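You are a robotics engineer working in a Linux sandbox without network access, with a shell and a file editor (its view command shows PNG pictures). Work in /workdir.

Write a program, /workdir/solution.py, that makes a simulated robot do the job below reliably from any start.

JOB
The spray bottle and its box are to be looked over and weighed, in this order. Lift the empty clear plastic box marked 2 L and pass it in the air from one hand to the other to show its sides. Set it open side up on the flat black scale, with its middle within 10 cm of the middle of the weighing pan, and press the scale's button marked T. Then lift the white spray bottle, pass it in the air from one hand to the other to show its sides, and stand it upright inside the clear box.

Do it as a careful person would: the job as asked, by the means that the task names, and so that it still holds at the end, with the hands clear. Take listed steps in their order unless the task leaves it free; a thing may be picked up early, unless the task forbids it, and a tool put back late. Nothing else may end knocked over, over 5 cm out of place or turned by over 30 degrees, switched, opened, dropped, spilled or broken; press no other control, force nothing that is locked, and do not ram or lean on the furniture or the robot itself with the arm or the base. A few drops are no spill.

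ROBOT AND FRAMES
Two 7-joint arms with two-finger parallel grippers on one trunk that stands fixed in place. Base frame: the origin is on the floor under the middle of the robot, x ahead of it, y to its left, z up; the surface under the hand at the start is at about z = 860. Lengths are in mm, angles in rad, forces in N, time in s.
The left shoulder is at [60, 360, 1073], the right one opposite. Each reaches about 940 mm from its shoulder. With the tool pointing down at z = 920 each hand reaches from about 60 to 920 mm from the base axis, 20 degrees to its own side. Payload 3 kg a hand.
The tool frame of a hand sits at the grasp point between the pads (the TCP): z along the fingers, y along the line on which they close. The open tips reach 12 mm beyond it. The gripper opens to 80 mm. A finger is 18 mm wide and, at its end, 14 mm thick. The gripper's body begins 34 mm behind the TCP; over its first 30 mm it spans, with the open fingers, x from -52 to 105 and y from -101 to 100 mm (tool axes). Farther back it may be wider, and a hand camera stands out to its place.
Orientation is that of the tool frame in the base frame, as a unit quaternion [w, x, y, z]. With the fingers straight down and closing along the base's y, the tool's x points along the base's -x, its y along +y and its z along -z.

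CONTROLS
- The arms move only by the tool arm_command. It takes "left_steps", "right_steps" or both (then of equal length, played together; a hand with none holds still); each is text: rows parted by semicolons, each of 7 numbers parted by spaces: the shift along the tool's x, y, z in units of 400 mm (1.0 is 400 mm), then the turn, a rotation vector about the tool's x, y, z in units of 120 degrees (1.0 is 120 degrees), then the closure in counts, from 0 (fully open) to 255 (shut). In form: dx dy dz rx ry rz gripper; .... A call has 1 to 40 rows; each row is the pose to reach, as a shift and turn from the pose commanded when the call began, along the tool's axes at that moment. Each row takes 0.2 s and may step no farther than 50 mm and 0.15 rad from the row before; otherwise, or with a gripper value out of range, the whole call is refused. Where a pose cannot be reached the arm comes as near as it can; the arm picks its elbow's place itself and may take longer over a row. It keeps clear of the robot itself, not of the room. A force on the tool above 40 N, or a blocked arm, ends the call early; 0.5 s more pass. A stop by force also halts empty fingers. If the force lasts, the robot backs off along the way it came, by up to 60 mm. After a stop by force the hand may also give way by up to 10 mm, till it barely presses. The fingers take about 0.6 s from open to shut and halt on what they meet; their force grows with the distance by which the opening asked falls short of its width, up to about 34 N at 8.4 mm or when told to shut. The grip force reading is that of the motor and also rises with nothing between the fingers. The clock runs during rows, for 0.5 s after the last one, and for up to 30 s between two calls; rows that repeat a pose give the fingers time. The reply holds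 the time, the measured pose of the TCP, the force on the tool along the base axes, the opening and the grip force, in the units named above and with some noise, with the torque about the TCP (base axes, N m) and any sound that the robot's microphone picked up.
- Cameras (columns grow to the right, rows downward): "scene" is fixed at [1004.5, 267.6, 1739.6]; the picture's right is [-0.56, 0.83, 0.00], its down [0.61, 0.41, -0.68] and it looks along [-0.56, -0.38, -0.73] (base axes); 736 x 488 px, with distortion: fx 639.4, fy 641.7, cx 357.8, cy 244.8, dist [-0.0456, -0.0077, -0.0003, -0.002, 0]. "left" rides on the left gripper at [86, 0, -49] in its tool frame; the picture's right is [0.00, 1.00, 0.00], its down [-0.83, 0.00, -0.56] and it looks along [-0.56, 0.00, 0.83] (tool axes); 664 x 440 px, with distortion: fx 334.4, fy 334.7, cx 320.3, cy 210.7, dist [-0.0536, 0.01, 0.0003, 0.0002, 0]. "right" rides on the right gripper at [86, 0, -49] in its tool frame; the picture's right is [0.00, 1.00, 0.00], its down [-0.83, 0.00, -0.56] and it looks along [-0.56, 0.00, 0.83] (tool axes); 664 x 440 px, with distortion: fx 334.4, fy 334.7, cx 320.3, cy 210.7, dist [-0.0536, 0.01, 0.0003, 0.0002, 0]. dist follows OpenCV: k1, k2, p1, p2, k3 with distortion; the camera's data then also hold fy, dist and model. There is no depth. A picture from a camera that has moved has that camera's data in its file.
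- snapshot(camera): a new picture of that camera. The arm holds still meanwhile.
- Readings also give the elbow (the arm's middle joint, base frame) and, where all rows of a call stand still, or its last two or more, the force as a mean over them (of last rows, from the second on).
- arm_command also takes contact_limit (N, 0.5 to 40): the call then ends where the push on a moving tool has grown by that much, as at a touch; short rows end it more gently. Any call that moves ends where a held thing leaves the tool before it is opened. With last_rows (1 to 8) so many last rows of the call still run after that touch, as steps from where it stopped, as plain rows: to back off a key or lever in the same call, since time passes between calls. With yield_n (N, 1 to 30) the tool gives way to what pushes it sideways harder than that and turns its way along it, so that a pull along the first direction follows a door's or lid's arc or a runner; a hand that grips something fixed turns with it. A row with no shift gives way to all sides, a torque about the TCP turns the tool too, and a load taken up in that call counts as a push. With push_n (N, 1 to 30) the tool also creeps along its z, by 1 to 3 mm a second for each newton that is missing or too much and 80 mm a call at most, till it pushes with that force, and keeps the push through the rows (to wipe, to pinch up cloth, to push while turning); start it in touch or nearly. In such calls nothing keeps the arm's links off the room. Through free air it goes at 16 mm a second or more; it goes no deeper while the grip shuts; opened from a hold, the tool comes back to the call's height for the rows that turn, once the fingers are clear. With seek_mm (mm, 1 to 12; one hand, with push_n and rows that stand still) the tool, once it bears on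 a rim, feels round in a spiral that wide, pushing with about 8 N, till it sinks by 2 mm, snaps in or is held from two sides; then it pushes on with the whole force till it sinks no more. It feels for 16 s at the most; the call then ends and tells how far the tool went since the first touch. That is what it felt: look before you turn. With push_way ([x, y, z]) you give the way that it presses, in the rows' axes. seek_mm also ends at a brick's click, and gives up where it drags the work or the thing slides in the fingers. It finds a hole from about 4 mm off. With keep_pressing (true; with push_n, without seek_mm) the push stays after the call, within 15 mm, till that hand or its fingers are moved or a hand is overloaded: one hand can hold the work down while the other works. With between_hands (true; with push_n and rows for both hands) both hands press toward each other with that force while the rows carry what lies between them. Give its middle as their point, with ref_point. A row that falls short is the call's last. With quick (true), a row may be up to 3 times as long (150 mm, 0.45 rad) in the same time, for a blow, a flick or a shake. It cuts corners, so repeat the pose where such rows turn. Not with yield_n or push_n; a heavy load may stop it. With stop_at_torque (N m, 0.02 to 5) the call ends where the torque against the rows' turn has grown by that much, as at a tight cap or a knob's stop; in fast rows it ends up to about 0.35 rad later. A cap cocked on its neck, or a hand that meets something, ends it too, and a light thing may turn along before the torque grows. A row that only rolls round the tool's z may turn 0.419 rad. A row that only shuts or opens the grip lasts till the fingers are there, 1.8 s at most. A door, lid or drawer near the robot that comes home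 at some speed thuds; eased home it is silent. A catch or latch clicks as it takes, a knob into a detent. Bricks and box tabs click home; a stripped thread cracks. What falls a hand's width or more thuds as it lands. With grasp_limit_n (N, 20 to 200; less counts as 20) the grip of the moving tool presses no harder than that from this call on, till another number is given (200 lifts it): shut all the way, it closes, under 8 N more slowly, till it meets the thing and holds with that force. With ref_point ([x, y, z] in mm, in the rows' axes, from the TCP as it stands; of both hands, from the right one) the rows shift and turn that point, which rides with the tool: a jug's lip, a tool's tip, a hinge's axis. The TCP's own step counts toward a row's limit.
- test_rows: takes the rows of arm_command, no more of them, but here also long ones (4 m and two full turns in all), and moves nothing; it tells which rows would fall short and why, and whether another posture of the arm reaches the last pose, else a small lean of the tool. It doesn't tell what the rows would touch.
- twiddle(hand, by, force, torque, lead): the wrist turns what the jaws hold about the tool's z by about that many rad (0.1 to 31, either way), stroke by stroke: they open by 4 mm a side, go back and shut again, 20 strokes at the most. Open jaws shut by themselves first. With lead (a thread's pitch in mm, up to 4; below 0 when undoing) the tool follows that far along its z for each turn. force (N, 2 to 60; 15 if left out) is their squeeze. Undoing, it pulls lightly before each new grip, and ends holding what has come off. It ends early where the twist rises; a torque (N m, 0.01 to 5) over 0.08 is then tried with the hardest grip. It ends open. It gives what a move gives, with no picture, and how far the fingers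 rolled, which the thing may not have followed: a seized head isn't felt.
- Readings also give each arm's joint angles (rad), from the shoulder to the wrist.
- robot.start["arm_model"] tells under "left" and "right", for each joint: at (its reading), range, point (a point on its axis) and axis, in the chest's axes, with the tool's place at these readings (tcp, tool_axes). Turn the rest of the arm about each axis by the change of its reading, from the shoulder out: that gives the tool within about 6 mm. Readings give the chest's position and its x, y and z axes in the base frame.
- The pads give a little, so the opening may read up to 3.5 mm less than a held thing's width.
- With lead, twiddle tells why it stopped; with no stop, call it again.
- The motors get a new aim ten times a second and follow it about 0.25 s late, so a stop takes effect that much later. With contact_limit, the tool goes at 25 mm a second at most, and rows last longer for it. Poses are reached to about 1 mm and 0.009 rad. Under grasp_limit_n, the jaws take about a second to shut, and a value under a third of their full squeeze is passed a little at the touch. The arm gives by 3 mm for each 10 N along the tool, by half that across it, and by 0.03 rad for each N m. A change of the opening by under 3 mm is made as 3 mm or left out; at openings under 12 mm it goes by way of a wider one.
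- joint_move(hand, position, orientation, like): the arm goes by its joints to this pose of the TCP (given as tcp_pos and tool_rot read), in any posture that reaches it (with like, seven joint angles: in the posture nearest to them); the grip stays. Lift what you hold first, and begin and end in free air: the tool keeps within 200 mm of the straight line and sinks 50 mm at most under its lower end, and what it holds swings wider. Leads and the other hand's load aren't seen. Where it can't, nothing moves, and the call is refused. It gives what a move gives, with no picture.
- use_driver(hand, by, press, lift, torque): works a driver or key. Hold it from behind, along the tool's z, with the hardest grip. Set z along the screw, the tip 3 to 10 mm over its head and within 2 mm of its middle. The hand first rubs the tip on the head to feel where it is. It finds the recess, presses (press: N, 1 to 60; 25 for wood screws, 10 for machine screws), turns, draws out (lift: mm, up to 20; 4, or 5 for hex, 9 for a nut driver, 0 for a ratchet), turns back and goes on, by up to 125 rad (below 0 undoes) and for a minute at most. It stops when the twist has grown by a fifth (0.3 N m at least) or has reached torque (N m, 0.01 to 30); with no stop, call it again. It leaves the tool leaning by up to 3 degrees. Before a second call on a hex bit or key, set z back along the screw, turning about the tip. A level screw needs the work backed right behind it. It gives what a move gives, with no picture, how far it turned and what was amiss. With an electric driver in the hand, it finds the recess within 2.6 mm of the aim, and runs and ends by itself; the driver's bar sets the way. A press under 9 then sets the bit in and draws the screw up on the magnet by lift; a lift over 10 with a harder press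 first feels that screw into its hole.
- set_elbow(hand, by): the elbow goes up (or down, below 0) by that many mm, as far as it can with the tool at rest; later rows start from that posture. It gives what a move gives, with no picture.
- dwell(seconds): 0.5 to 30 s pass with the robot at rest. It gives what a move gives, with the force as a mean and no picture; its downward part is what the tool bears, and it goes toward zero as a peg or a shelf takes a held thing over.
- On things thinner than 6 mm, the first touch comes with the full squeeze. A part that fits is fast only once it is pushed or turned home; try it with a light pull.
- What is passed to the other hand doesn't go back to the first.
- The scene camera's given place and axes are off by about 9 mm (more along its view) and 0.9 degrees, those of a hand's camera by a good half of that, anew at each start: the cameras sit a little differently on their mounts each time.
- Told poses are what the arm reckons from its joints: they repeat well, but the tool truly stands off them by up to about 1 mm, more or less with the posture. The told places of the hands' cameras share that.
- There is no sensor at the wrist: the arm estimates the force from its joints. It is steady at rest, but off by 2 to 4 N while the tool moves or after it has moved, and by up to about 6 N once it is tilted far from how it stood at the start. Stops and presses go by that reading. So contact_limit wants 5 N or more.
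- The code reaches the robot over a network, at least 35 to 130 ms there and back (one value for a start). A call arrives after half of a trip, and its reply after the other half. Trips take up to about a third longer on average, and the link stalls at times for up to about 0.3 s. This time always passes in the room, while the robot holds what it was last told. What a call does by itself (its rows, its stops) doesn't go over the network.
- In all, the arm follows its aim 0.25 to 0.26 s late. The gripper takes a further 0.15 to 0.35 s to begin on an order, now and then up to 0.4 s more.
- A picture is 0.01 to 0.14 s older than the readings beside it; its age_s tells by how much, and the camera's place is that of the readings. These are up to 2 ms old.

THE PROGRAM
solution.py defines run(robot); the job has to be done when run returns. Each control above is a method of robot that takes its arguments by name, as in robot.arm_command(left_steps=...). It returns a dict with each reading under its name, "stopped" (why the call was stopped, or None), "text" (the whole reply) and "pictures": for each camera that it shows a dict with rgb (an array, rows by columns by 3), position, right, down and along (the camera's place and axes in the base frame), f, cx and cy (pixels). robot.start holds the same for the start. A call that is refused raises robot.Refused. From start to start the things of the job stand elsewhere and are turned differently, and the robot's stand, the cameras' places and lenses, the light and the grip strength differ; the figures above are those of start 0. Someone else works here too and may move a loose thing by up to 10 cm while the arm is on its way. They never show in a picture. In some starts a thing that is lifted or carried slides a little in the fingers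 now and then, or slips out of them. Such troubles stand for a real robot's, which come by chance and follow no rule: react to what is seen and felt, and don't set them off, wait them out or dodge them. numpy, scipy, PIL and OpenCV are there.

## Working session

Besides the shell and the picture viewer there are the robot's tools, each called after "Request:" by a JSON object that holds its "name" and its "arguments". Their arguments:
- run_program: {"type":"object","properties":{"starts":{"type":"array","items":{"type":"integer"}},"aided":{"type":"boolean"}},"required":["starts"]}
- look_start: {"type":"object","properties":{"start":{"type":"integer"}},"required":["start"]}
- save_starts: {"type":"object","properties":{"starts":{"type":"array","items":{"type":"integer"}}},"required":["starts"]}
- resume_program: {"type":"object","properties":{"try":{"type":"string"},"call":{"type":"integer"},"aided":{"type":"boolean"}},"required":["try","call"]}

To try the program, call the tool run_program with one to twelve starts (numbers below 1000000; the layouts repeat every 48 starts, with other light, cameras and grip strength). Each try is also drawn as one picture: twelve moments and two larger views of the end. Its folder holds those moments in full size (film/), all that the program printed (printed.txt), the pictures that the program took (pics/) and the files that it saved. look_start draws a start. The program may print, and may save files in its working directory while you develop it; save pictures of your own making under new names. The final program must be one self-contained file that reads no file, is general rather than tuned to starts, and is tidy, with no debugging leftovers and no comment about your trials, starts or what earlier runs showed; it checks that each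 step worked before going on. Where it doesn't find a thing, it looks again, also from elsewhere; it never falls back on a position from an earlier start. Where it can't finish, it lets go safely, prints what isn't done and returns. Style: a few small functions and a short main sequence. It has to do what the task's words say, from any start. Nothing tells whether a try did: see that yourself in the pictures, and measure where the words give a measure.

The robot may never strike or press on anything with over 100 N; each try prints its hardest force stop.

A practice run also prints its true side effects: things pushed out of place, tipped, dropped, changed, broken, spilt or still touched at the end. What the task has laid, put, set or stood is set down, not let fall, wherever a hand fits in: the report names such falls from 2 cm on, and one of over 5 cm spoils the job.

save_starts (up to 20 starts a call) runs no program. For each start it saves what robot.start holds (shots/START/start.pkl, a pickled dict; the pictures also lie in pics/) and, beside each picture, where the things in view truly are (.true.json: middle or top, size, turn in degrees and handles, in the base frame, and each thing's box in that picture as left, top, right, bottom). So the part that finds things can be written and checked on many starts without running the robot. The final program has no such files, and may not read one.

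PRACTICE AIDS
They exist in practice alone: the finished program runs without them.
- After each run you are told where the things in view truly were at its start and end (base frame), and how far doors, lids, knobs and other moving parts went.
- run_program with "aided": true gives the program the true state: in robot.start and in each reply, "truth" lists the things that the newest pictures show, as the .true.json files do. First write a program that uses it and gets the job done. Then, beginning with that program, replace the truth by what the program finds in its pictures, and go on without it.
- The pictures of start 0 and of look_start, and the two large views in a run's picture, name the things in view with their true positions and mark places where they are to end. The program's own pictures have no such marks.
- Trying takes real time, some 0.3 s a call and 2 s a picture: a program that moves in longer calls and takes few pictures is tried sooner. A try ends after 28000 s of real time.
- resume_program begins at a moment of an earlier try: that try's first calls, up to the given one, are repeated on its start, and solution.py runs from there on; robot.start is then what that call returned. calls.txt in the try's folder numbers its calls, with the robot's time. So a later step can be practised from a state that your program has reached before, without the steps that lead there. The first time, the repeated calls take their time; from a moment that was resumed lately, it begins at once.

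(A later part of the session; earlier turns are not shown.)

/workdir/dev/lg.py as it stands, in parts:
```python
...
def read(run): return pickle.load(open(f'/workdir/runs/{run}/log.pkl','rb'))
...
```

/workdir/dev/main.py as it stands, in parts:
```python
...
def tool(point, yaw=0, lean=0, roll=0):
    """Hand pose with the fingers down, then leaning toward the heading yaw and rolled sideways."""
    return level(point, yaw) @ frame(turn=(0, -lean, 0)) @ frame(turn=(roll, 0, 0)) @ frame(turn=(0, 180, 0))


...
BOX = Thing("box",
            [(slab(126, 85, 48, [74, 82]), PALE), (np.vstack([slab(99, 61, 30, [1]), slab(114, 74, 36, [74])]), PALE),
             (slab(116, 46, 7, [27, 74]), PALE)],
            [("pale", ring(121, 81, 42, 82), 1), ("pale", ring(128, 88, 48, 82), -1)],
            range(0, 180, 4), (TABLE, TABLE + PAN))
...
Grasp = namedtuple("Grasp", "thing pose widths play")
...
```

```bash
cd /workdir; sed -n 420,840p dev/main.py; diff dev/main_v6.py dev/main.py
```

```text
            options[hand + "_steps"] = ";".join(f"{row} {self.closure[hand]}" for row in rows)
        self.state.update(self.robot.arm_command(**options))
        for hand, path in paths.items():
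            arrived = not self.state["stopped"] and near(self.tcp(hand), path[-1], 3, 1.2)
            self.aim[hand] = path[-1] if arrived else self.tcp(hand)
        for hand, grasp in list(self.held.items()):
            if self.state[hand + "_opening"] < grasp.widths[0] * 0.7:
                self.at[grasp.thing.name] = self.carried(hand)
                self.lost.append(self.held.pop(hand).thing)
                raise Trouble(f"the {grasp.thing.name} slipped out of the {hand} hand")
        return not self.state["stopped"]

    def move(self, goals, step=40, exact=(), **options):
        """Take hands to poses in eased rows. The exact hands have to arrive; only a contact limit may stop the move."""
        if all(near(self.aim[hand], goal, 1, 0.3) for hand, goal in goals.items()):
            return
        size = 0
        for hand, goal in goals.items():
            way = [between(hand, self.aim[hand], goal, share) for share in np.linspace(0, 1, 9)]
            for part in (inv(a) @ b for a, b in zip(way, way[1:])):
                size = max(size, 8 * norm(part[:3, 3]) / step, 8 * norm(turn_of(part)) / 7.3)
        count = int(np.ceil(size)) + 4
        pace = np.minimum(np.minimum(np.arange(1, count + 1), np.arange(count, 0, -1)), 3)
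        shares = np.cumsum(pace) / pace.sum()
        calls = [{hand: [between(hand, self.aim[hand], goal, share) for share in shares[k:k + 22]]
                  for hand, goal in goals.items()} for k in range(0, count, 22)]
        if not all(self.send(paths, **options) for paths in calls) and "contact_limit" not in options:
            raise Trouble(self.state["stopped"])
        for hand in exact:
            if not near(self.tcp(hand), goals[hand], 9, 4):
                raise Trouble(f"the {hand} hand did not get to its place")

    def jaws(self, hand, opening):
        if opening:
            self.held.pop(hand, None)
        self.closure[hand] = round(255 * (1 - opening / 80))
        self.send({hand: [self.aim[hand]] * 4})

    def close_on(self, hand, grasp, pose):
        """Go gently from just behind a grasp onto the thing at this pose and take hold of it."""
        self.move({hand: pose @ grasp.pose}, 15, [hand], contact_limit=14)
        self.jaws(hand, 0)
        if not grasp.widths[0] < self.state[hand + "_opening"] < grasp.widths[1]:
            raise Trouble(f"the {hand} hand missed the {grasp.thing.name}")
        self.held[hand], self.hold[hand], self.width[hand] = grasp, grasp.pose, self.state[hand + "_opening"]

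    def carry(self, hand, pose, step=28, **options):
        """Take what the hand holds to a pose. If it tips on the way, it prises the fingers apart."""
        self.move({hand: pose @ self.hold[hand]}, step, [] if options else [hand], **options)
        if self.state[hand + "_opening"] > self.width[hand] + 3:
            raise Trouble(f"the {self.held[hand].thing.name} has tipped in the {hand} hand")

    def lift(self, hand, height):
        """Raise what the hand holds to at least this height over the table."""
        self.carry(hand, raised(self.carried(hand), max(0, TABLE + height - self.carried(hand)[2, 3])), 20)

    def let_go(self, hand, opening=80):
        if self.closure[hand]:
            self.jaws(hand, opening)
        self.move({hand: raised(backed(self.aim[hand], 110), 10)}, 25)

    def rise(self, hand):
        if self.aim[hand][2, 3] < TRAVEL - 60:
            self.move({hand: raised(self.aim[hand], TRAVEL - self.aim[hand][2, 3])})

    def rest(self, hand):
        self.rise(hand)
        self.closure[hand] = 0
        self.move({hand: tool((440, 370 * SIDE[hand], TRAVEL + 30))})

    def withdraw(self):
        """Bring the empty hands away from whatever they are at."""
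        hands = [hand for hand in HANDS if hand not in self.held]
        for hand in hands:
            if self.aim[hand][2, 3] < TRAVEL - 5:
                self.let_go(hand)
        for hand in hands:
            self.rest(hand)


# ---------------------------------------------------------------- skills

STATIONS = [((480, 330, 1260), -50, -12), ((470, 230, 1310), 0, -18), ((520, 210, 1230), 45, -12),
            ((560, 480, 1330), -20, -15), ((600, 180, 1340), -30, -5), ((400, 260, 1360), 15, -25)]


def look_round(rig, stations):
    """Views of the empty hands from stations over the table, mirrored for the right hand."""
    hands, views = [hand for hand in HANDS if hand not in rig.held], []
    for hand in hands:
        rig.rise(hand)
    for (x, y, z), yaw, lean in stations:
        rig.move({hand: tool((x, y * SIDE[hand], z), yaw * SIDE[hand], lean) for hand in hands})
        views += [rig.view(hand) for hand in hands]
    return views


def look_over(rig, pose):
    """A view onto the surroundings of a pose, by the nearest empty hand."""
    rig.withdraw()
    hand = max(set(HANDS) - set(rig.held), key=lambda hand: SIDE[hand] * pose[1, 3])
    way = pose[:2, 3] - (60, 300 * SIDE[hand])
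    lean = heading((420, norm(way) - 350)) - 34
    rig.move({hand: level((60, 300 * SIDE[hand], 0), heading(way)) @ tool((430, 0, 1320), 0, lean)})
    return [rig.view(hand)]


def find(rig, thing, views=()):
    """Find a standing thing: in the given views, from above its last place, or by looking round."""
    last = rig.at.get(thing.name)
    for look in (lambda: views, lambda: [] if last is None else look_over(rig, last),
                 lambda: look_round(rig, STATIONS[:3]), lambda: look_round(rig, STATIONS[3:])):
        pose = detect(look(), thing, (TABLE,) if last is None else thing.floors)
        if pose is not None:
            rig.at[thing.name] = pose
            return
    raise Trouble(f"the {thing.name} is not to be seen standing anywhere")


def still_there(rig, thing, views):
    """Whether the views show a thing where it was last known. Either way its pose is brought up to date."""
    pose = lies_at(views, thing, rig.at[thing.name])
    if pose is None:
        find(rig, thing, views)
        return False
    rig.at[thing.name] = pose
    return True


def check_hold(rig, hand, views):
    """Measure in the views how the thing sits in the fingers now; tells whether they show it."""
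    grasp = rig.held[hand]
    fits = [fit(views, grasp.thing, rig.carried(hand), np.multiply(grasp.play, slack), rig.tcp(hand))
            for slack in (1, (3, 1, 3, 1, 4, 1), (1, 2, 2, 4, 1, 1))]
    pose, backing, _ = next(each for each in fits if each[1] > max(other[1] for other in fits) - 0.04)
    if backing > SEEN:
        rig.hold[hand] = inv(pose) @ rig.tcp(hand)
    if not near(rig.hold[hand], grasp.pose, 35, 24):
        raise Trouble(f"the {grasp.thing.name} hangs askew in the {hand} hand")
    return backing > SEEN


def hold_at(rig, hand, pose, watch):
    """Hold the thing at a pose however it has slid, as the other hand sees it from the viewpoint watch or beside it."""
    for _ in range(3):
        rig.carry(hand, pose)
        rig.move({OTHER[hand]: watch})
        views = [rig.view(OTHER[hand])]
        seen = check_hold(rig, hand, views)
        if not seen:
            watch = pose @ level((0, 0, 0), 15 * SIDE[hand]) @ inv(pose) @ watch
        elif near(rig.carried(hand), pose, 10, 3.5):
            break
    if not seen:
        raise Trouble(f"the {rig.held[hand].thing.name} is not to be seen in the {hand} hand")
    return views


def pick(rig, hand, choose, watched=False):
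    """Lift a thing by the grasp that choose gives for its place, looking again on the way in case it is moved.

    A pick is watched by the other hand where the hand's own camera cannot take in the whole thing.
    """
    watcher = OTHER[hand] if watched else hand
    rig.rise(watcher)
    for yaw in (70, 90, 50, 80):
        grasp, pose = choose()
        name, close_by = grasp.thing.name, backed(pose @ grasp.pose, 120)
        rig.at[name], watch = pose, viewpoint(place(pose, (0, 0, 100)), yaw * SIDE[hand], 45, 450)
        rig.rise(hand)
        for stage in (raised(close_by, TRAVEL - close_by[2, 3]), close_by, backed(close_by, -65)):
            rig.move({hand: stage, watcher: watch} if watched else {hand: stage})
            if not still_there(rig, grasp.thing, [rig.view(watcher)]):
                break
        else:
            rig.close_on(hand, grasp, rig.at[name])
            rig.carry(hand, raised(rig.at[name], LOW), 12)
            return rig.rest(OTHER[hand])
    raise Trouble(f"the {name} keeps being elsewhere than it was seen")


def hand_over(rig, giver, grasp, pose, watch):
    """Pass the thing in the air; the taker has it once the giver's fingers are open."""
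    taker = OTHER[giver]
    rig.lift(giver, pose[2, 3] - TABLE)
    hold_at(rig, giver, pose, watch)
    rig.move({taker: backed(rig.carried(giver) @ grasp.pose, 90)}, exact=[taker])
    rig.close_on(taker, grasp, rig.carried(giver))
    rig.jaws(giver, 80)


def set_down(rig, hand, pose, opening=80):
    """Lower the thing until it bears on what is under it, and let go. It bears early if it has slid in the fingers."""
    name = rig.held[hand].thing.name
    for limit, early in ((6, 6), (9, 32)):
        rig.carry(hand, raised(pose, -12), 6, contact_limit=limit)
        if rig.carried(hand)[2, 3] < pose[2, 3] + early:
            rig.at[name] = pose
            return rig.let_go(hand, opening)
    rig.carry(hand, raised(rig.carried(hand), 40), 15)
    raise Trouble(f"something is in the way under the {name}")


def put_down(rig, hand, goal):
    """Take what the hand holds to a goal on the table, over the box if that is in the way."""
    box = rig.at["box"]
    gaps = norm(np.linspace(rig.carried(hand)[:2, 3], goal[:2, 3]) - box[:2, 3], axis=1)
    crosses = rig.held[hand].thing is BOTTLE and gaps.min() < np.clip(gaps[0] - 5, 100, 200)
    rig.lift(hand, box[2, 3] - TABLE + 125 if crosses else LOW)
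    rig.carry(hand, raised(goal, rig.carried(hand)[2, 3] - TABLE))
    rig.carry(hand, raised(goal, LOW), 20)
    set_down(rig, hand, goal)


def shift_bottle(rig, hand):
    """Unless it stands about there, move the bottle by its head to its place on that hand's side."""
    def choose():
        def cost(grasp):
            (start, off_start), (end, off_end) = (wrist(hand, p @ grasp.pose) for p in (rig.at["bottle"], goal))
            return abs(end - start) + 1000 * (max(abs(off_start), abs(off_end)) > 150)
        return min(HEAD_TOP, key=cost), rig.at["bottle"]

    goal = rig.aside[hand]
    if not near(rig.at["bottle"], goal, 110, 25):
        pick(rig, hand, choose)
        put_down(rig, hand, goal)
        still_there(rig, BOTTLE, [rig.view(hand)])


# ---------------------------------------------------------------- the job

def meeting(rig, thing, height=100):
    """The thing's pose over the bare strip of table in front of the scale, where the hands meet."""
    y, yaw = (30, 90) if thing is BOX else (-80, 270)
    return level((rig.at["scale"][0, 3] - 290, y, TABLE + height), yaw)


def box_place(rig):
    """The box's pose on the pan: aslant, so that the button stays free and the left hand reaches in lengthwise."""
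    return rig.at["scale"] @ level((5, 28, PAN), 125)


def bottle_in_box(rig):
    return norm((rig.at["bottle"] - rig.at["box"])[:2, 3]) < 80


def survey(rig):
    """find the scale, the box and the bottle"""
    rig.mount = dict.fromkeys(HANDS, np.eye(4))
    views = look_round(rig, STATIONS[:4])
    rig.mount = calibrate(views)
    for view in views:
        view.seat(rig.mount[view.hand])
    for thing in (SCALE, BOX, BOTTLE):
        find(rig, thing, views)
    rig.aside["right"] = level(bare_spot(views, rig.at["scale"][:3, 3] - (260, 400, 0)), 250)
    rig.aside["left"] = frame((0, 300, 0)) @ meeting(rig, BOTTLE, 0)


def clear_way(rig):
    """stand the bottle out of the way to the scale"""
    shift_bottle(rig, "right")
    rig.rest("right")


def pass_box(rig):
    """pass the box from the left hand to the right"""
    pick(rig, "left", lambda: (FAR_WALL, facing(rig.at["box"], 125)), watched=True)
    pose = meeting(rig, BOX)
    hand_over(rig, "left", NEAR_WALL, pose, viewpoint(place(pose, (-10, 0, 82)), 80, 56, 300))


def set_box(rig):
    """set the box on the scale"""
    rig.withdraw()
    if "right" not in rig.held:
        pick(rig, "right", lambda: (NEAR_WALL, facing(rig.at["box"], 100)), watched=True)
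    watch = viewpoint(place(rig.at["scale"], (0, 10, 80)), -52, 42, 500)
    rig.move({"left": watch})
    if not still_there(rig, SCALE, [rig.view("left")]):
        raise Trouble("the scale was not where it had been")
    hold_at(rig, "right", raised(box_place(rig), 70), watch)
    set_down(rig, "right", box_place(rig), 60)
    check_box(rig, [rig.view("left")])
    rig.rest("left")


def check_box(rig, views):
    """The box has to be at its place on the pan, or it is set and tared anew."""
    still_there(rig, BOX, views)
    rig.at["box"] = facing(rig.at["box"], heading(box_place(rig)[:, 0]))
    if not near(rig.at["box"], box_place(rig), 25, 12):
        rig.done -= {set_box, press_tare}
        raise Trouble("the box is not at its place on the scale")


def press_tare(rig):
    """press T"""
    def on_button(height):
        return rig.at["scale"] @ tool(np.add(BUTTON, (0, 0, height)), 35, 14) @ frame((-9, 0, -12))

    def display():
        rig.move({"right": backed(on_button(0), 115)})
        view = rig.view("right")
        view.hide(place(rig.at["box"], BOX.parts[1][0]))
        if not still_there(rig, SCALE, [view]):
            check_box(rig, look_over(rig, rig.at["box"]))
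            raise Trouble("the scale was not where it had been")
        return shows_weight(view, rig.at["scale"])

    rig.closure["right"] = 255
    weighed = display()
    for depth in (6, 8, 11):
        rig.move({"right": on_button(8)}, 25, ["right"], contact_limit=14)
        rig.move({"right": on_button(-depth)}, 2, contact_limit=3 * depth)
        clicked = "click" in rig.state["text"]
        if not display() and (clicked or weighed):
            return rig.rest("right")
    raise Trouble("the scale did not go to zero")


def pass_bottle(rig):
    """pass the bottle from the right hand to the left"""
    shift_bottle(rig, "right")
    pick(rig, "right", lambda: (HEAD_FRONT, rig.at["bottle"]))
    rig.carry("right", meeting(rig, BOTTLE, LOW))
    pose = meeting(rig, BOTTLE)
    hand_over(rig, "right", HEAD_BACK, pose, viewpoint(place(pose, (0, 0, 160)), -45, 30, 370))


def stand_bottle(rig):
    """stand the bottle in the box"""
    rig.withdraw()
    if "left" not in rig.held:
        if not bottle_in_box(rig):
            shift_bottle(rig, "left")
        pick(rig, "left", lambda: (HEAD_BACK, rig.at["bottle"]), watched=True)
    rig.lift("left", 140)
    rig.carry("left", frame((0, 100, 0)) @ meeting(rig, BOTTLE, 140))
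    watch = viewpoint(place(rig.at["scale"], (0, 30, 190)), 48, 42, 400)
    rig.move({"right": watch})
    check_box(rig, [rig.view("right")])
    rig.move({"right": watch})
    spot = rig.at["box"] @ level((20, 0, BOX_FLOOR), 188)
    views = hold_at(rig, "left", raised(spot, 115), watch)
    if lies_at(views, BOX, rig.at["box"]) is None:
        raise Trouble("the box was not where it had been")
    hold_at(rig, "left", raised(spot, 30), watch)
    set_down(rig, "left", spot)


def check_end(rig):
    """see the bottle upright in the box, with the hands clear"""
    rig.rest("left")
    rig.move({"right": viewpoint(place(rig.at["scale"], (0, 30, 190)), 48, 42, 400)})
    still_there(rig, BOTTLE, [rig.view("right")])
    if not bottle_in_box(rig):
        rig.done.discard(stand_bottle)
        raise Trouble("the bottle stands outside the box")
    rig.withdraw()


JOB = (survey, clear_way, pass_box, set_box, press_tare, pass_bottle, stand_bottle, check_end)


def free_hands(rig):
    """Put down what is held, the way it was taken so that it settles however it hangs, and clear the hands."""
    rig.withdraw()
    for hand, grasp in list(rig.held.items()):
        rig.hold[hand], rig.width[hand] = grasp.pose, np.inf
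        put_down(rig, hand, rig.aside[hand] if grasp.thing is BOTTLE else meeting(rig, BOX, 0))
        rig.rest(hand)


def recover(rig):
    """Free the hands and find again what has slipped out."""
    free_hands(rig)
    while rig.lost:
        find(rig, rig.lost[-1])
        rig.lost.pop()


def give_up(rig):
    try:
        free_hands(rig)
    except (Trouble, rig.robot.Refused) as why:
        print("Could not clear the hands:", why)
    print("Not done:", "; ".join(step.__doc__ for step in JOB if step not in rig.done))


def run(robot):
    rig, troubles, unsettled = Rig(robot), 0, False
    while len(rig.done) < len(JOB):
        step = next(step for step in JOB if step not in rig.done)
        try:
            if unsettled:
                recover(rig)
            step(rig)
            rig.done.add(step)
            unsettled = False
        except (Trouble, robot.Refused) as why:
            print(f"Trouble while trying to {step.__doc__}: {why}")
            troubles, unsettled = troubles + 1, True
            if troubles == 8:
                return give_up(rig)
    print("Done: the bottle stands in the tared box on the scale.")
154,160c154,160
< WALL_PLAY, HEAD_PLAY = (5, 2, 5, 2, 3, 2), (4, 0.7, 4, 0.3, 3, 0.3)
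< BOX_END = Grasp(BOX, tool((117, 0, 60), -90, 0, -12), (1.2, 24), WALL_PLAY)
< BOX_SIDE = Grasp(BOX, tool((-35, 70, 58), 0, 0, -12), (1.2, 9), WALL_PLAY)
< # The bottle hangs steadily only from its head, so both hands share that when it is passed.
< HEAD_TOP = [Grasp(BOTTLE, tool((0, 0, 246), yaw), (19, 29), HEAD_PLAY) for yaw in (0, 180)]
< HEAD_FRONT = Grasp(BOTTLE, tool((19, 0, 251), 180, 25), (19, 29), HEAD_PLAY)
< HEAD_BACK = Grasp(BOTTLE, tool((-17, 0, 249), 0, 70), (19, 29), HEAD_PLAY)
---
> WALL, HEAD = ((1.2, 9), (5, 2, 5, 2, 3, 2)), ((19, 29), (4, 0.7, 4, 0.3, 3, 0.3))
> # The box is held under the rim of its long walls, the bottle by its head, from which it hangs steadily.
> NEAR_WALL = Grasp(BOX, tool((-35, 70, 57), 0, 0, -12), *WALL)
> FAR_WALL = Grasp(BOX, tool((35, -70, 57), 180, 0, -12), *WALL)
> HEAD_TOP = [Grasp(BOTTLE, tool((0, 0, 246), yaw), *HEAD) for yaw in (0, 180)]
> HEAD_FRONT = Grasp(BOTTLE, tool((19, 0, 251), 180, 25), *HEAD)
> HEAD_BACK = Grasp(BOTTLE, tool((-17, 0, 249), 0, 70), *HEAD)
557c557
<     if not near(rig.hold[hand], grasp.pose, 35, 13):
---
>     if not near(rig.hold[hand], grasp.pose, 35, 24):
687c687
<     pick(rig, "left", lambda: (BOX_END, facing(rig.at["box"], 70)), watched=True)
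---
>     pick(rig, "left", lambda: (FAR_WALL, facing(rig.at["box"], 125)), watched=True)
689c689
<     hand_over(rig, "left", BOX_SIDE, pose, viewpoint(place(pose, (-10, 0, 82)), 90, 62, 270))
---
>     hand_over(rig, "left", NEAR_WALL, pose, viewpoint(place(pose, (-10, 0, 82)), 80, 56, 300))
696c696
<         pick(rig, "right", lambda: (BOX_SIDE, facing(rig.at["box"], 100)), watched=True)
---
>         pick(rig, "right", lambda: (NEAR_WALL, facing(rig.at["box"], 100)), watched=True)
```

```bash
cd /workdir; ls runs/031_start10; head -c 3000 runs/031_start10/printed.txt; echo; sed -n 1,70p runs/031_start10/calls.txt | cut -c1-220; cat dev/build.py
```

```text
calls.txt
film
film.png
log.pkl
pics
printed.txt
solution.py
STEP survey
  l 2.0 [ 546  227 1270] e1/0.0 Fz -2.5 op 80.0 q 0.1 -0.2 0.1 1.7 0.0 1.6 0.3  
  r 3.9 [ 478 -252 1270] e0/0.0 Fz -0.7 op 80.0 q 0.1 -0.4 0.1 2.0 0.0 1.6 0.2  
  l 6.9 [ 480  330 1260] e0/0.2 Fz -1.7 op 80.0 q 0.2 -0.3 -0.0 1.9 -0.1 1.7 -0.7  
  r 6.9 [ 480 -330 1260] e1/0.4 Fz 0.7 op 80.0 q 0.2 -0.3 -0.0 1.9 -0.1 1.7 -0.7  
  l 9.8 [ 470  230 1310] e1/0.1 Fz -0.1 op 80.0 q 0.1 -0.1 0.1 1.6 0.1 2.0 0.3  
  r 9.8 [ 470 -230 1310] e0/0.2 Fz -0.9 op 80.0 q 0.1 -0.1 0.1 1.6 0.1 2.0 0.3  
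  l 12.7 [ 520  211 1230] e1/0.3 Fz 2.4 op 80.0 q 0.1 -0.2 0.2 1.8 0.2 1.6 1.0  
  r 12.7 [ 520 -209 1230] e1/0.1 Fz 0.6 op 80.0 q 0.1 -0.2 0.1 1.8 0.2 1.6 1.0  
  l 16.0 [ 560  481 1330] e1/0.2 Fz -1.7 op 80.0 q -0.1 0.1 -0.1 1.2 -0.1 2.0 -0.6  
  r 16.0 [ 560 -480 1330] e1/0.4 Fz 0.7 op 80.0 q -0.1 0.1 -0.1 1.2 -0.1 2.0 -0.6  
CAL [[-1.3, 5.2, 13.1, 0.3, 0.2, -0.2], [-0.2, 1.0, -8.0, -0.2, -0.0, -0.3]]
DETECT v7 scale (733 -152 860 y-0 t0.0) ['0.70/0.79', '0.63/0.69', '0.24/0.26', '0.29/0.32'] true [733.0, -150.0, 878.0]
DETECT v7 box (429 307 860 y56 t0.0) ['0.66/0.71', '0.23/0.30', '0.13/0.09', '0.13/0.20'] true [430.0, 308.0, 901.0] y56.0 t0
DETECT v7 bottle (422 -249 860 y178 t0.0) ['0.69/0.78', '0.70/0.78', '0.69/0.78', '0.69/0.78'] true [419.0, -247.0, 995.0] y-2.0 t0
STEP clear_way
  r 26.4 [ 422 -249 1270] e0/0.2 Fz -0.3 op 80.0 q 0.0 -0.6 0.2 2.1 0.1 1.6 0.2  
FIT v8 bottle (422 -249 860 y178 t0.0) -> (423 -248 860 y177 t0.0) q0.83/0.83 true [419.0, -247.0, 995.0] y-2.0 t0 ERR [ 0.5 -1.3  0. ]
  r 28.2 [ 422 -249 1225] e1/0.2 Fz 1.9 op 80.0 q 0.0 -0.6 0.2 2.2 0.1 1.5 0.2  
FIT v9 bottle (423 -248 860 y177 t0.0) -> (424 -248 860 y177 t0.0) q0.81/0.81 true [419.0, -247.0, 995.0] y-2.0 t0 ERR [ 1.6 -0.8  0. ]
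  r 30.1 [ 422 -249 1161] e0/0.2 Fz 0.6 op 80.0 q 0.0 -0.6 0.2 2.4 0.1 1.3 0.2  
FIT v10 bottle (424 -248 860 y177 t0.0) -> (423 -248 860 y176 t0.0) q0.67/0.67 true [419.0, -247.0, 995.0] y-2.0 t0 ERR [ 0.6 -1.   0. ]
  r 33.2 [ 423 -248 1106] e0/0.3 Fz 0.1 op 80.0 q 0.0 -0.6 0.2 2.5 0.1 1.2 0.2 14 
  r 35.3 [ 423 -248 1106] e0/0.3 Fz 0.4 op 23.9 q 0.0 -0.6 0.2 2.5 0.1 1.2 0.2  
  r 37.5 [ 424 -249 1150] e1/0.3 Fz -8.5 op 23.9 q 0.0 -0.6 0.2 2.4 0.1 1.3 0.2  
  l 39.8 [ 440  371 1301] e1/0.3 Fz -0.1 op 80.0 q -0.1 -0.5 0.0 2.0 0.0 1.7 -0.0  
  r 43.6 [ 473 -552 1150] e1/0.4 Fz -8.0 op 23.9 q 0.1 -0.4 -0.5 2.2 -0.2 1.3 -1.5  
  r 46.6 [ 473 -552 1106] e12/0.3 Fz -6.1 op 23.9 q 0.1 -0.3 -0.5 2.3 -0.2 1.1 -1.5 6 stopped in row 12 (right hand): TOUCH
  r 48.8 [ 472 -552 1106] e1/0.5 Fz -0.7 op 80.0 q 0.1 -0.3 -0.5 2.3 -0.2 1.2 -1.5  
  r 51.1 [ 472 -552 1226] e1/0.5 Fz -0.3 op 80.0 q 0.1 -0.4 -0.4 2.0 -0.2 1.5 -1.5  
FIT v11 bottle (473 -552 860 y-110 t0.0) -> (473 -552 860 y-110 t0.0) q0.82/0.82 true [473.0, -555.0, 995.0] y70.0 t0 ERR [-1.7  0.2  0. ]
  r 54.8 [ 439 -370 1300] e1/0.5 Fz 0.5 op 80.0 q -0.0 -0.5 0.0 2.0 0.0 1.7 -0.0  
STEP pass_box
  l 59.8 [ 527  282 1270] e0/0.3 Fz 0.6 op 80.0 q 0.3 -0.1 -0.1 1.7 -0.1 1.8 -2.0  
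  r 59.8 [ 34
1 2.0 s arm_command
2 3.9 s arm_command
3 6.9 s arm_command
4 7.0 s snapshot
5 7.0 s snapshot
6 9.8 s arm_command
7 9.9 s snapshot
8 9.9 s snapshot
9 12.7 s arm_command
10 12.8 s snapshot
11 12.8 s snapshot
12 16.0 s arm_command
13 16.1 s snapshot
14 16.2 s snapshot
15 26.4 s arm_command
16 26.4 s snapshot
17 28.2 s arm_command
18 28.3 s snapshot
19 30.1 s arm_command
20 30.2 s snapshot
21 33.2 s arm_command
22 35.3 s arm_command
23 37.5 s arm_command
24 39.8 s arm_command
25 43.6 s arm_command
26 46.6 s arm_command
27 48.8 s arm_command
28 51.1 s arm_command
29 51.2 s snapshot
30 54.8 s arm_command
31 59.8 s arm_command
32 59.8 s snapshot
33 62.4 s arm_command
34 62.5 s snapshot
35 64.3 s arm_command
36 64.4 s snapshot
37 67.4 s arm_command
38 69.5 s arm_command
39 71.8 s arm_command
40 75.5 s arm_command
41 77.5 s arm_command
42 80.8 s arm_command
43 84.4 s arm_command
44 84.5 s snapshot
45 85.6 s arm_command
46 88.0 s arm_command
47 91.7 s arm_command
48 93.3 s arm_command
49 94.8 s arm_command
50 96.8 s arm_command
51 99.9 s arm_command
52 102.1 s arm_command
53 104.4 s arm_command
54 107.0 s arm_command
55 111.0 s arm_command
56 114.9 s arm_command
57 115.0 s snapshot
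58 117.6 s arm_command
59 117.6 s snapshot
60 119.4 s arm_command
61 119.5 s snapshot
62 122.5 s arm_command
63 124.8 s arm_command
64 127.0 s arm_command
65 130.4 s arm_command
66 132.3 s arm_command
67 133.9 s arm_command
68 137.6 s arm_command
69 137.7 s snapshot
70 138.9 s arm_command
import sys
s=open('/workdir/dev/main.py').read()
if len(sys.argv)>1: s+=open('/workdir/dev/wrap.py').read()
open('/workdir/solution.py','w').write(s)
```

```bash
cd /workdir; awk '/STEP pass_box/{c++} c==1' runs/031_start10/printed.txt | cut -c1-260 | head -50; cat dev/wrap.py
```

```text
STEP pass_box
  l 59.8 [ 527  282 1270] e0/0.3 Fz 0.6 op 80.0 q 0.3 -0.1 -0.1 1.7 -0.1 1.8 -2.0  
  r 59.8 [ 349   95 1247] e3/0.5 Fz 0.6 op 80.0 q 0.4 -0.2 0.5 1.9 0.2 1.3 -0.3  
FIT v12 box (429 307 860 y56 t0.0) -> (426 301 860 y56 t0.0) q0.55/0.55 true [430.0, 308.0, 901.0] y56.0 t0 ERR [-3.6 -6.7  0. ]
  l 62.4 [ 527  282 1034] e1/0.1 Fz 1.5 op 80.0 q 0.3 -0.1 -0.1 2.2 -0.1 1.2 -1.9  
  r 62.4 [ 349   95 1247] e3/0.3 Fz 0.7 op 80.0 q 0.4 -0.2 0.5 1.9 0.2 1.3 -0.3  
FIT v13 box (426 301 860 y56 t0.0) -> (426 301 860 y56 t0.0) q0.55/0.55 true [430.0, 308.0, 901.0] y56.0 t0 ERR [-3.8 -6.7  0. ]
  l 64.3 [515 290 971] e1/0.2 Fz 2.1 op 80.0 q 0.3 -0.0 -0.1 2.3 -0.1 1.0 -1.9  
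  r 64.3 [ 352   96 1247] e0/0.2 Fz 0.3 op 80.0 q 0.4 -0.2 0.5 1.9 0.2 1.3 -0.3  
FIT v14 box (426 301 860 y56 t0.0) -> (427 302 860 y56 t0.0) q0.49/0.49 true [430.0, 308.0, 901.0] y56.0 t0 ERR [-3.1 -6.2  0. ]
  l 67.4 [504 291 917] e1/0.2 Fz 1.9 op 80.0 q 0.3 0.0 -0.1 2.4 -0.1 0.9 -1.9 14 
  l 69.5 [504 291 917] e1/0.3 Fz 1.6 op 2.9 q 0.3 0.0 -0.1 2.4 -0.1 0.9 -1.9  
  l 71.8 [504 291 962] e1/0.3 Fz -2.5 op 2.9 q 0.3 -0.0 -0.1 2.4 -0.1 1.0 -1.9  
  r 75.5 [ 440 -370 1299] e1/0.4 Fz 0.0 op 80.0 q -0.0 -0.5 -0.0 2.0 -0.0 1.7 -0.0  
  l 77.5 [ 503  291 1016] e1/0.2 Fz -4.7 op 2.9 q 0.3 -0.1 -0.1 2.3 -0.1 1.1 -1.9  
  l 80.8 [ 512   65 1017] e1/0.3 Fz -1.3 op 2.9 q 0.4 0.1 0.1 2.0 0.1 1.2 -1.1  
  r 84.4 [ 429  -61 1241] e1/0.4 Fz 0.9 op 80.0 q 0.4 -0.3 0.2 1.9 0.1 1.5 -0.8  
FIT v15 box (442 30 961 y90 t0.3) -> (439 33 963 y90 t1.3) q0.52/0.52 true [443.0, 38.0, 1002.0] y90.0 t1 ERR [-2.7 -4.4  1.6]
FIT v15 box (442 30 961 y90 t0.3) -> (440 34 962 y90 t0.8) q0.53/0.53 true [443.0, 38.0, 1002.0] y90.0 t1 ERR [-2.4 -4.3  1.4]
FIT v15 box (442 30 961 y90 t0.3) -> (445 36 964 y90 t3.6) q0.55/0.55 true [443.0, 38.0, 1002.0] y90.0 t1 ERR [-0.6 -2.8  2.5]
  r 85.6 [ 424  -57 1234] e154/14.2 Fz 1.3 op 80.0 q 0.4 -0.3 0.2 1.9 0.1 1.5 -0.8  
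Trouble while trying to pass the box from the left hand to the right: the right hand did not get to its place
  r 88.0 [ 424  -58 1354] e1/0.1 Fz -0.5 op 80.0 q 0.4 -0.2 0.2 1.5 0.0 1.8 -0.7  
  r 91.7 [ 439 -370 1300] e1/0.3 Fz 0.4 op 80.0 q 0.0 -0.5 -0.0 2.0 -0.0 1.7 -0.0  
  l 93.3 [ 511   64 1018] e1/0.0 Fz -3.5 op 2.9 q 0.4 0.1 0.1 2.0 0.1 1.2 -1.1  
  l 94.8 [ 512   65 1018] e1/0.4 Fz -3.2 op 2.9 q 0.4 0.1 0.1 2.0 0.1 1.2 -1.1  
  l 96.8 [511  65 963] e1/0.4 Fz -0.7 op 2.9 q 0.4 0.2 0.1 2.1 0.1 1.1 -1.1  
  l 99.9 [512  65 917] e12/0.4 Fz -1.2 op 2.9 q 0.4 0.3 0.1 2.1 0.1 0.9 -1.1 6 stopped in row 13 (left hand): TOUCH
  l 102.1 [512  65 917] e1/0.3 Fz -0.2 op 80.0 q 0.4 0.3 0.1 2.1 0.1 0.9 -1.1  
  l 104.4 [ 534   65 1035] e1/0.3 Fz -3.2 op 80.0 q 0.4 0.2 0.1 1.9 0.1 1.2 -1.1  
  l 107.0 [ 535   64 1269] e1/0.4 Fz -1.7 op 80.0 q 0.4 0.2 0.1 1.3 0.1 1.8 -1.0  
  l 111.0 [ 439  369 1301] e2/0.4 Fz -0.2 op 80.0 q 0.1 -0.5 -0.1 2.0 -0.0 1.7 0.0  


# ======== dev wrapper (not part of the final program)
import pickle as _pk, time as _tm
_LOG=[]; _TR={}; _ST={'step':''}
_NAMES={'box':'finished parts box','bottle':'spray bottle','scale':'bench scale pan'}
def _f(T): return '(%.0f %.0f %.0f y%.0f t%.1f)'%(*T[:3,3],heading(T[:,0]),np.degrees(np.arccos(min(1,abs(T[2,2])))))
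def _true(name):
    t=_TR.get(_NAMES[name])
    if not t: return ''
    if name=='scale': return 'true %s'%t['top']
    return 'true %s y%s t%s'%(t['centre'],t['yaw'],t['tilt'])
def _centre(name,T): return place(T,{'box':(0,0,41),'bottle':(3.5,0,135),'scale':(0,0,18)}[name])
_send0,_fit0,_cal0,_run0,_det0=Rig.send,fit,calibrate,run,detect
def _send(s,paths,**o):
    try: return _send0(s,paths,**o)
    finally:
        st=s.state
        for h,p in paths.items():
            d=inv(p[-1])@s.tcp(h)
            print(' ',h[0],st['t'],np.round(st[h+'_tcp_pos']).astype(int),'e%.0f/%.1f'%(norm(d[:3,3]),norm(turn_of(d))),'Fz',st[h+'_contact_force'][2],'op',st[h+'_opening'],'q',' '.join('%.1f'%q for q in st[h+'_joint angles']),o.get('contact_limit',''),(st['stopped'] or '').replace('the force on the tool changed by as much as was asked','TOUCH').split('; the commanded')[0])
        if 'heard' in st['text']: print('  HEARD',st['text'].split('heard')[-1][:80])
Rig.send=_send
def _view(s,hand):
    r=s.robot.snapshot(camera=hand); pic=r['pictures'][hand]
    _TR.clear(); _TR.update({t['name']:t for t in r.get('truth',[])})
    v=View(hand,pic,s.tcp(hand),s.state[hand+'_opening'],s.mount[hand]); v.n=len(_LOG)
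    _LOG.append(dict(hand=hand,pic=pic,tcp=s.tcp(hand),opening=s.state[hand+'_opening'],mount=s.mount[hand],truth=dict(_TR),step=_ST['step'],fits=[]))
    return v
Rig.view=_view
def fit(views,thing,pose,*a,**k):
    T,q,n=_fit0(views,thing,pose,*a,**k)
    for v in views: _LOG[v.n]['fits'].append((thing.name,pose,T,q,n,a))
    if not _ST.get('quiet'):
        t=_TR.get(_NAMES[thing.name]); e=''
        if t: e='ERR %s'%np.round(_centre(thing.name,T)-t.get('centre',t.get('top')),1)
        print('FIT v%d'%views[-1].n,thing.name,_f(pose),'->',_f(T),'q%.2f/%.2f'%(q,n),_true(thing.name),e)
    return T,q,n
def detect(views,thing,heights):
    if not views: return None
    _ST['quiet']=1; T=_det0(views,thing,heights); _ST['quiet']=0
    print('DETECT v%d'%views[-1].n,thing.name,None if T is None else _f(T),['%.2f/%.2f'%f[3:5] for f in _LOG[views[-1].n]['fits'] if f[0]==thing.name],_true(thing.name))
    return T
def calibrate(views):
    m=_cal0(views); print('CAL',[np.round(np.r_[m[h][:3,3],turn_of(m[h])],1).tolist() for h in HANDS])
    for v in views: _LOG[v.n]['mount']=m[v.hand]
    return m
def _named(f):
    def g(rig): _ST['step']=f.__name__; print('STEP',f.__name__); return f(rig)
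    g.__doc__=f.__doc__; return g
JOB=tuple(_named(f) for f in JOB); survey,clear_way,pass_box,set_box,press_tare,pass_bottle,stand_bottle,check_end=JOB
def run(robot):
    try: _run0(robot)
    finally: _pk.dump(_LOG,open('log.pkl','wb')); print(' '*3000)
```

```bash
cd /workdir; cp dev/main.py dev/main_v7_failed.py; cp dev/main_v6.py dev/main.py
python3 - <<'E'
p='/workdir/dev/main.py'
s=open(p).read()
s=s.replace("BOX_END = Grasp(BOX, tool((117, 0, 60), -90, 0, -12)","BOX_END = Grasp(BOX, tool((116, 0, 53), -90, 0, -12)")
open(p,'w').write(s)
E
diff dev/main_v6.py dev/main.py; python3 dev/build.py dev; cat dev/faults.py; cat dev/stat.py
```

```text
155c155
< BOX_END = Grasp(BOX, tool((117, 0, 60), -90, 0, -12), (1.2, 24), WALL_PLAY)
---
> BOX_END = Grasp(BOX, tool((116, 0, 53), -90, 0, -12), (1.2, 24), WALL_PLAY)

# ======== dev fault injection (practice only)
_F={454:('askew',),582:('set_box','right',1,'after'),480:('askew',),451:('box_off',),498:('pass_bottle','right',3,'after'),399:('always',),472:('stand_bottle','left',4,'after')}
_carry0,_cb0,_ch0,_run1=Rig.carry,check_box,check_hold,run
_N={}
def _drop(s,hand):
    print('INJECT drop',hand)
    s.state.update(s.robot.arm_command(**{hand+'_steps':';'.join(['0 0 0 0 0 0 110']*4+['0 0 0 0 0 0 255']*4)}))
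    s.send({hand:[s.aim[hand]]})
def _carry(s,hand,*a,**k):
    f=_ST.get('fault') or ('',); hit=False
    if f[:2]==(_ST['step'],hand):
        _N['n']=_N.get('n',0)+1; hit=_N['n']==f[2]
    if hit and f[3]=='before': _drop(s,hand)
    _carry0(s,hand,*a,**k)
    if hit and f[3]=='after': _drop(s,hand)
Rig.carry=_carry
def check_box(rig,views):
    if _ST.get('fault')==('box_off',) and _ST['step']=='stand_bottle':
        _ST['fault']=None; print('INJECT box off'); rig.done-={set_box,press_tare}; raise Trouble('injected')
    _cb0(rig,views)
def check_hold(rig,hand,views):
    ok=_ch0(rig,hand,views)
    if _ST.get('fault')==('askew',):
        k=_ST['step']; _N[k]=_N.get(k,0)+1
        if _N[k]==1 or (k=='stand_bottle' and _N[k]==3): raise Trouble('injected askew')
    if _ST.get('fault')==('always',) and _ST['step']=='set_box': raise Trouble('injected always')
    return ok
def run(robot):
    for t in robot.start.get('truth',[]):
        if t['name']=='finished parts box': _ST['fault']=_F.get(round(t['centre'][0]))
    print('FAULT',_ST.get('fault')); _run1(robot)
import sys,glob,re,collections,numpy as np
rows=collections.defaultdict(list)
for pre in sys.argv[1:]:
  for f in sorted(glob.glob(f'/workdir/runs/{pre}*/printed.txt')):
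    step='';cnt=collections.Counter(); tag=f.split('/')[-2]; last=None
    for l in open(f):
        if l.startswith('STEP'): step=l.split()[1]; cnt.clear()
        elif l.startswith('FIT'):
            w=l.split(); key=(step,w[2])
            if (w[1],w[2])!=last: cnt[key]+=1
            last=(w[1],w[2])
            q=float(re.search(r' q(-?[\d.]+)/',l).group(1)); e=re.search(r'ERR \[(.*)\]',l)
            e=np.abs([float(x) for x in e.group(1).split()]).max() if e else 0
            rows[key+(cnt[key],)].append((q,e,tag))
        elif re.match('Trouble|Not done|Could|Traceback',l) or (l.startswith('DETECT') and step!='survey'): print(tag,step,l[:150].rstrip())
        elif l.startswith('  ') and re.search(r'stopped|short',l) and 'TOUCH' not in l and l[2] in 'lr': print(tag,step,l[:200].rstrip())
for k,v in rows.items():
    lo=min(v); hi=max(v,key=lambda x:x[1])
    print('%-12s %-6s #%d n%2d qmed %.2f qmin %.2f(%s) emax %.1f(%s)'%(*k,len(v),np.median([x[0] for x in v]),lo[0],lo[2].split('start')[1],hi[1],hi[2].split('start')[1]))
```

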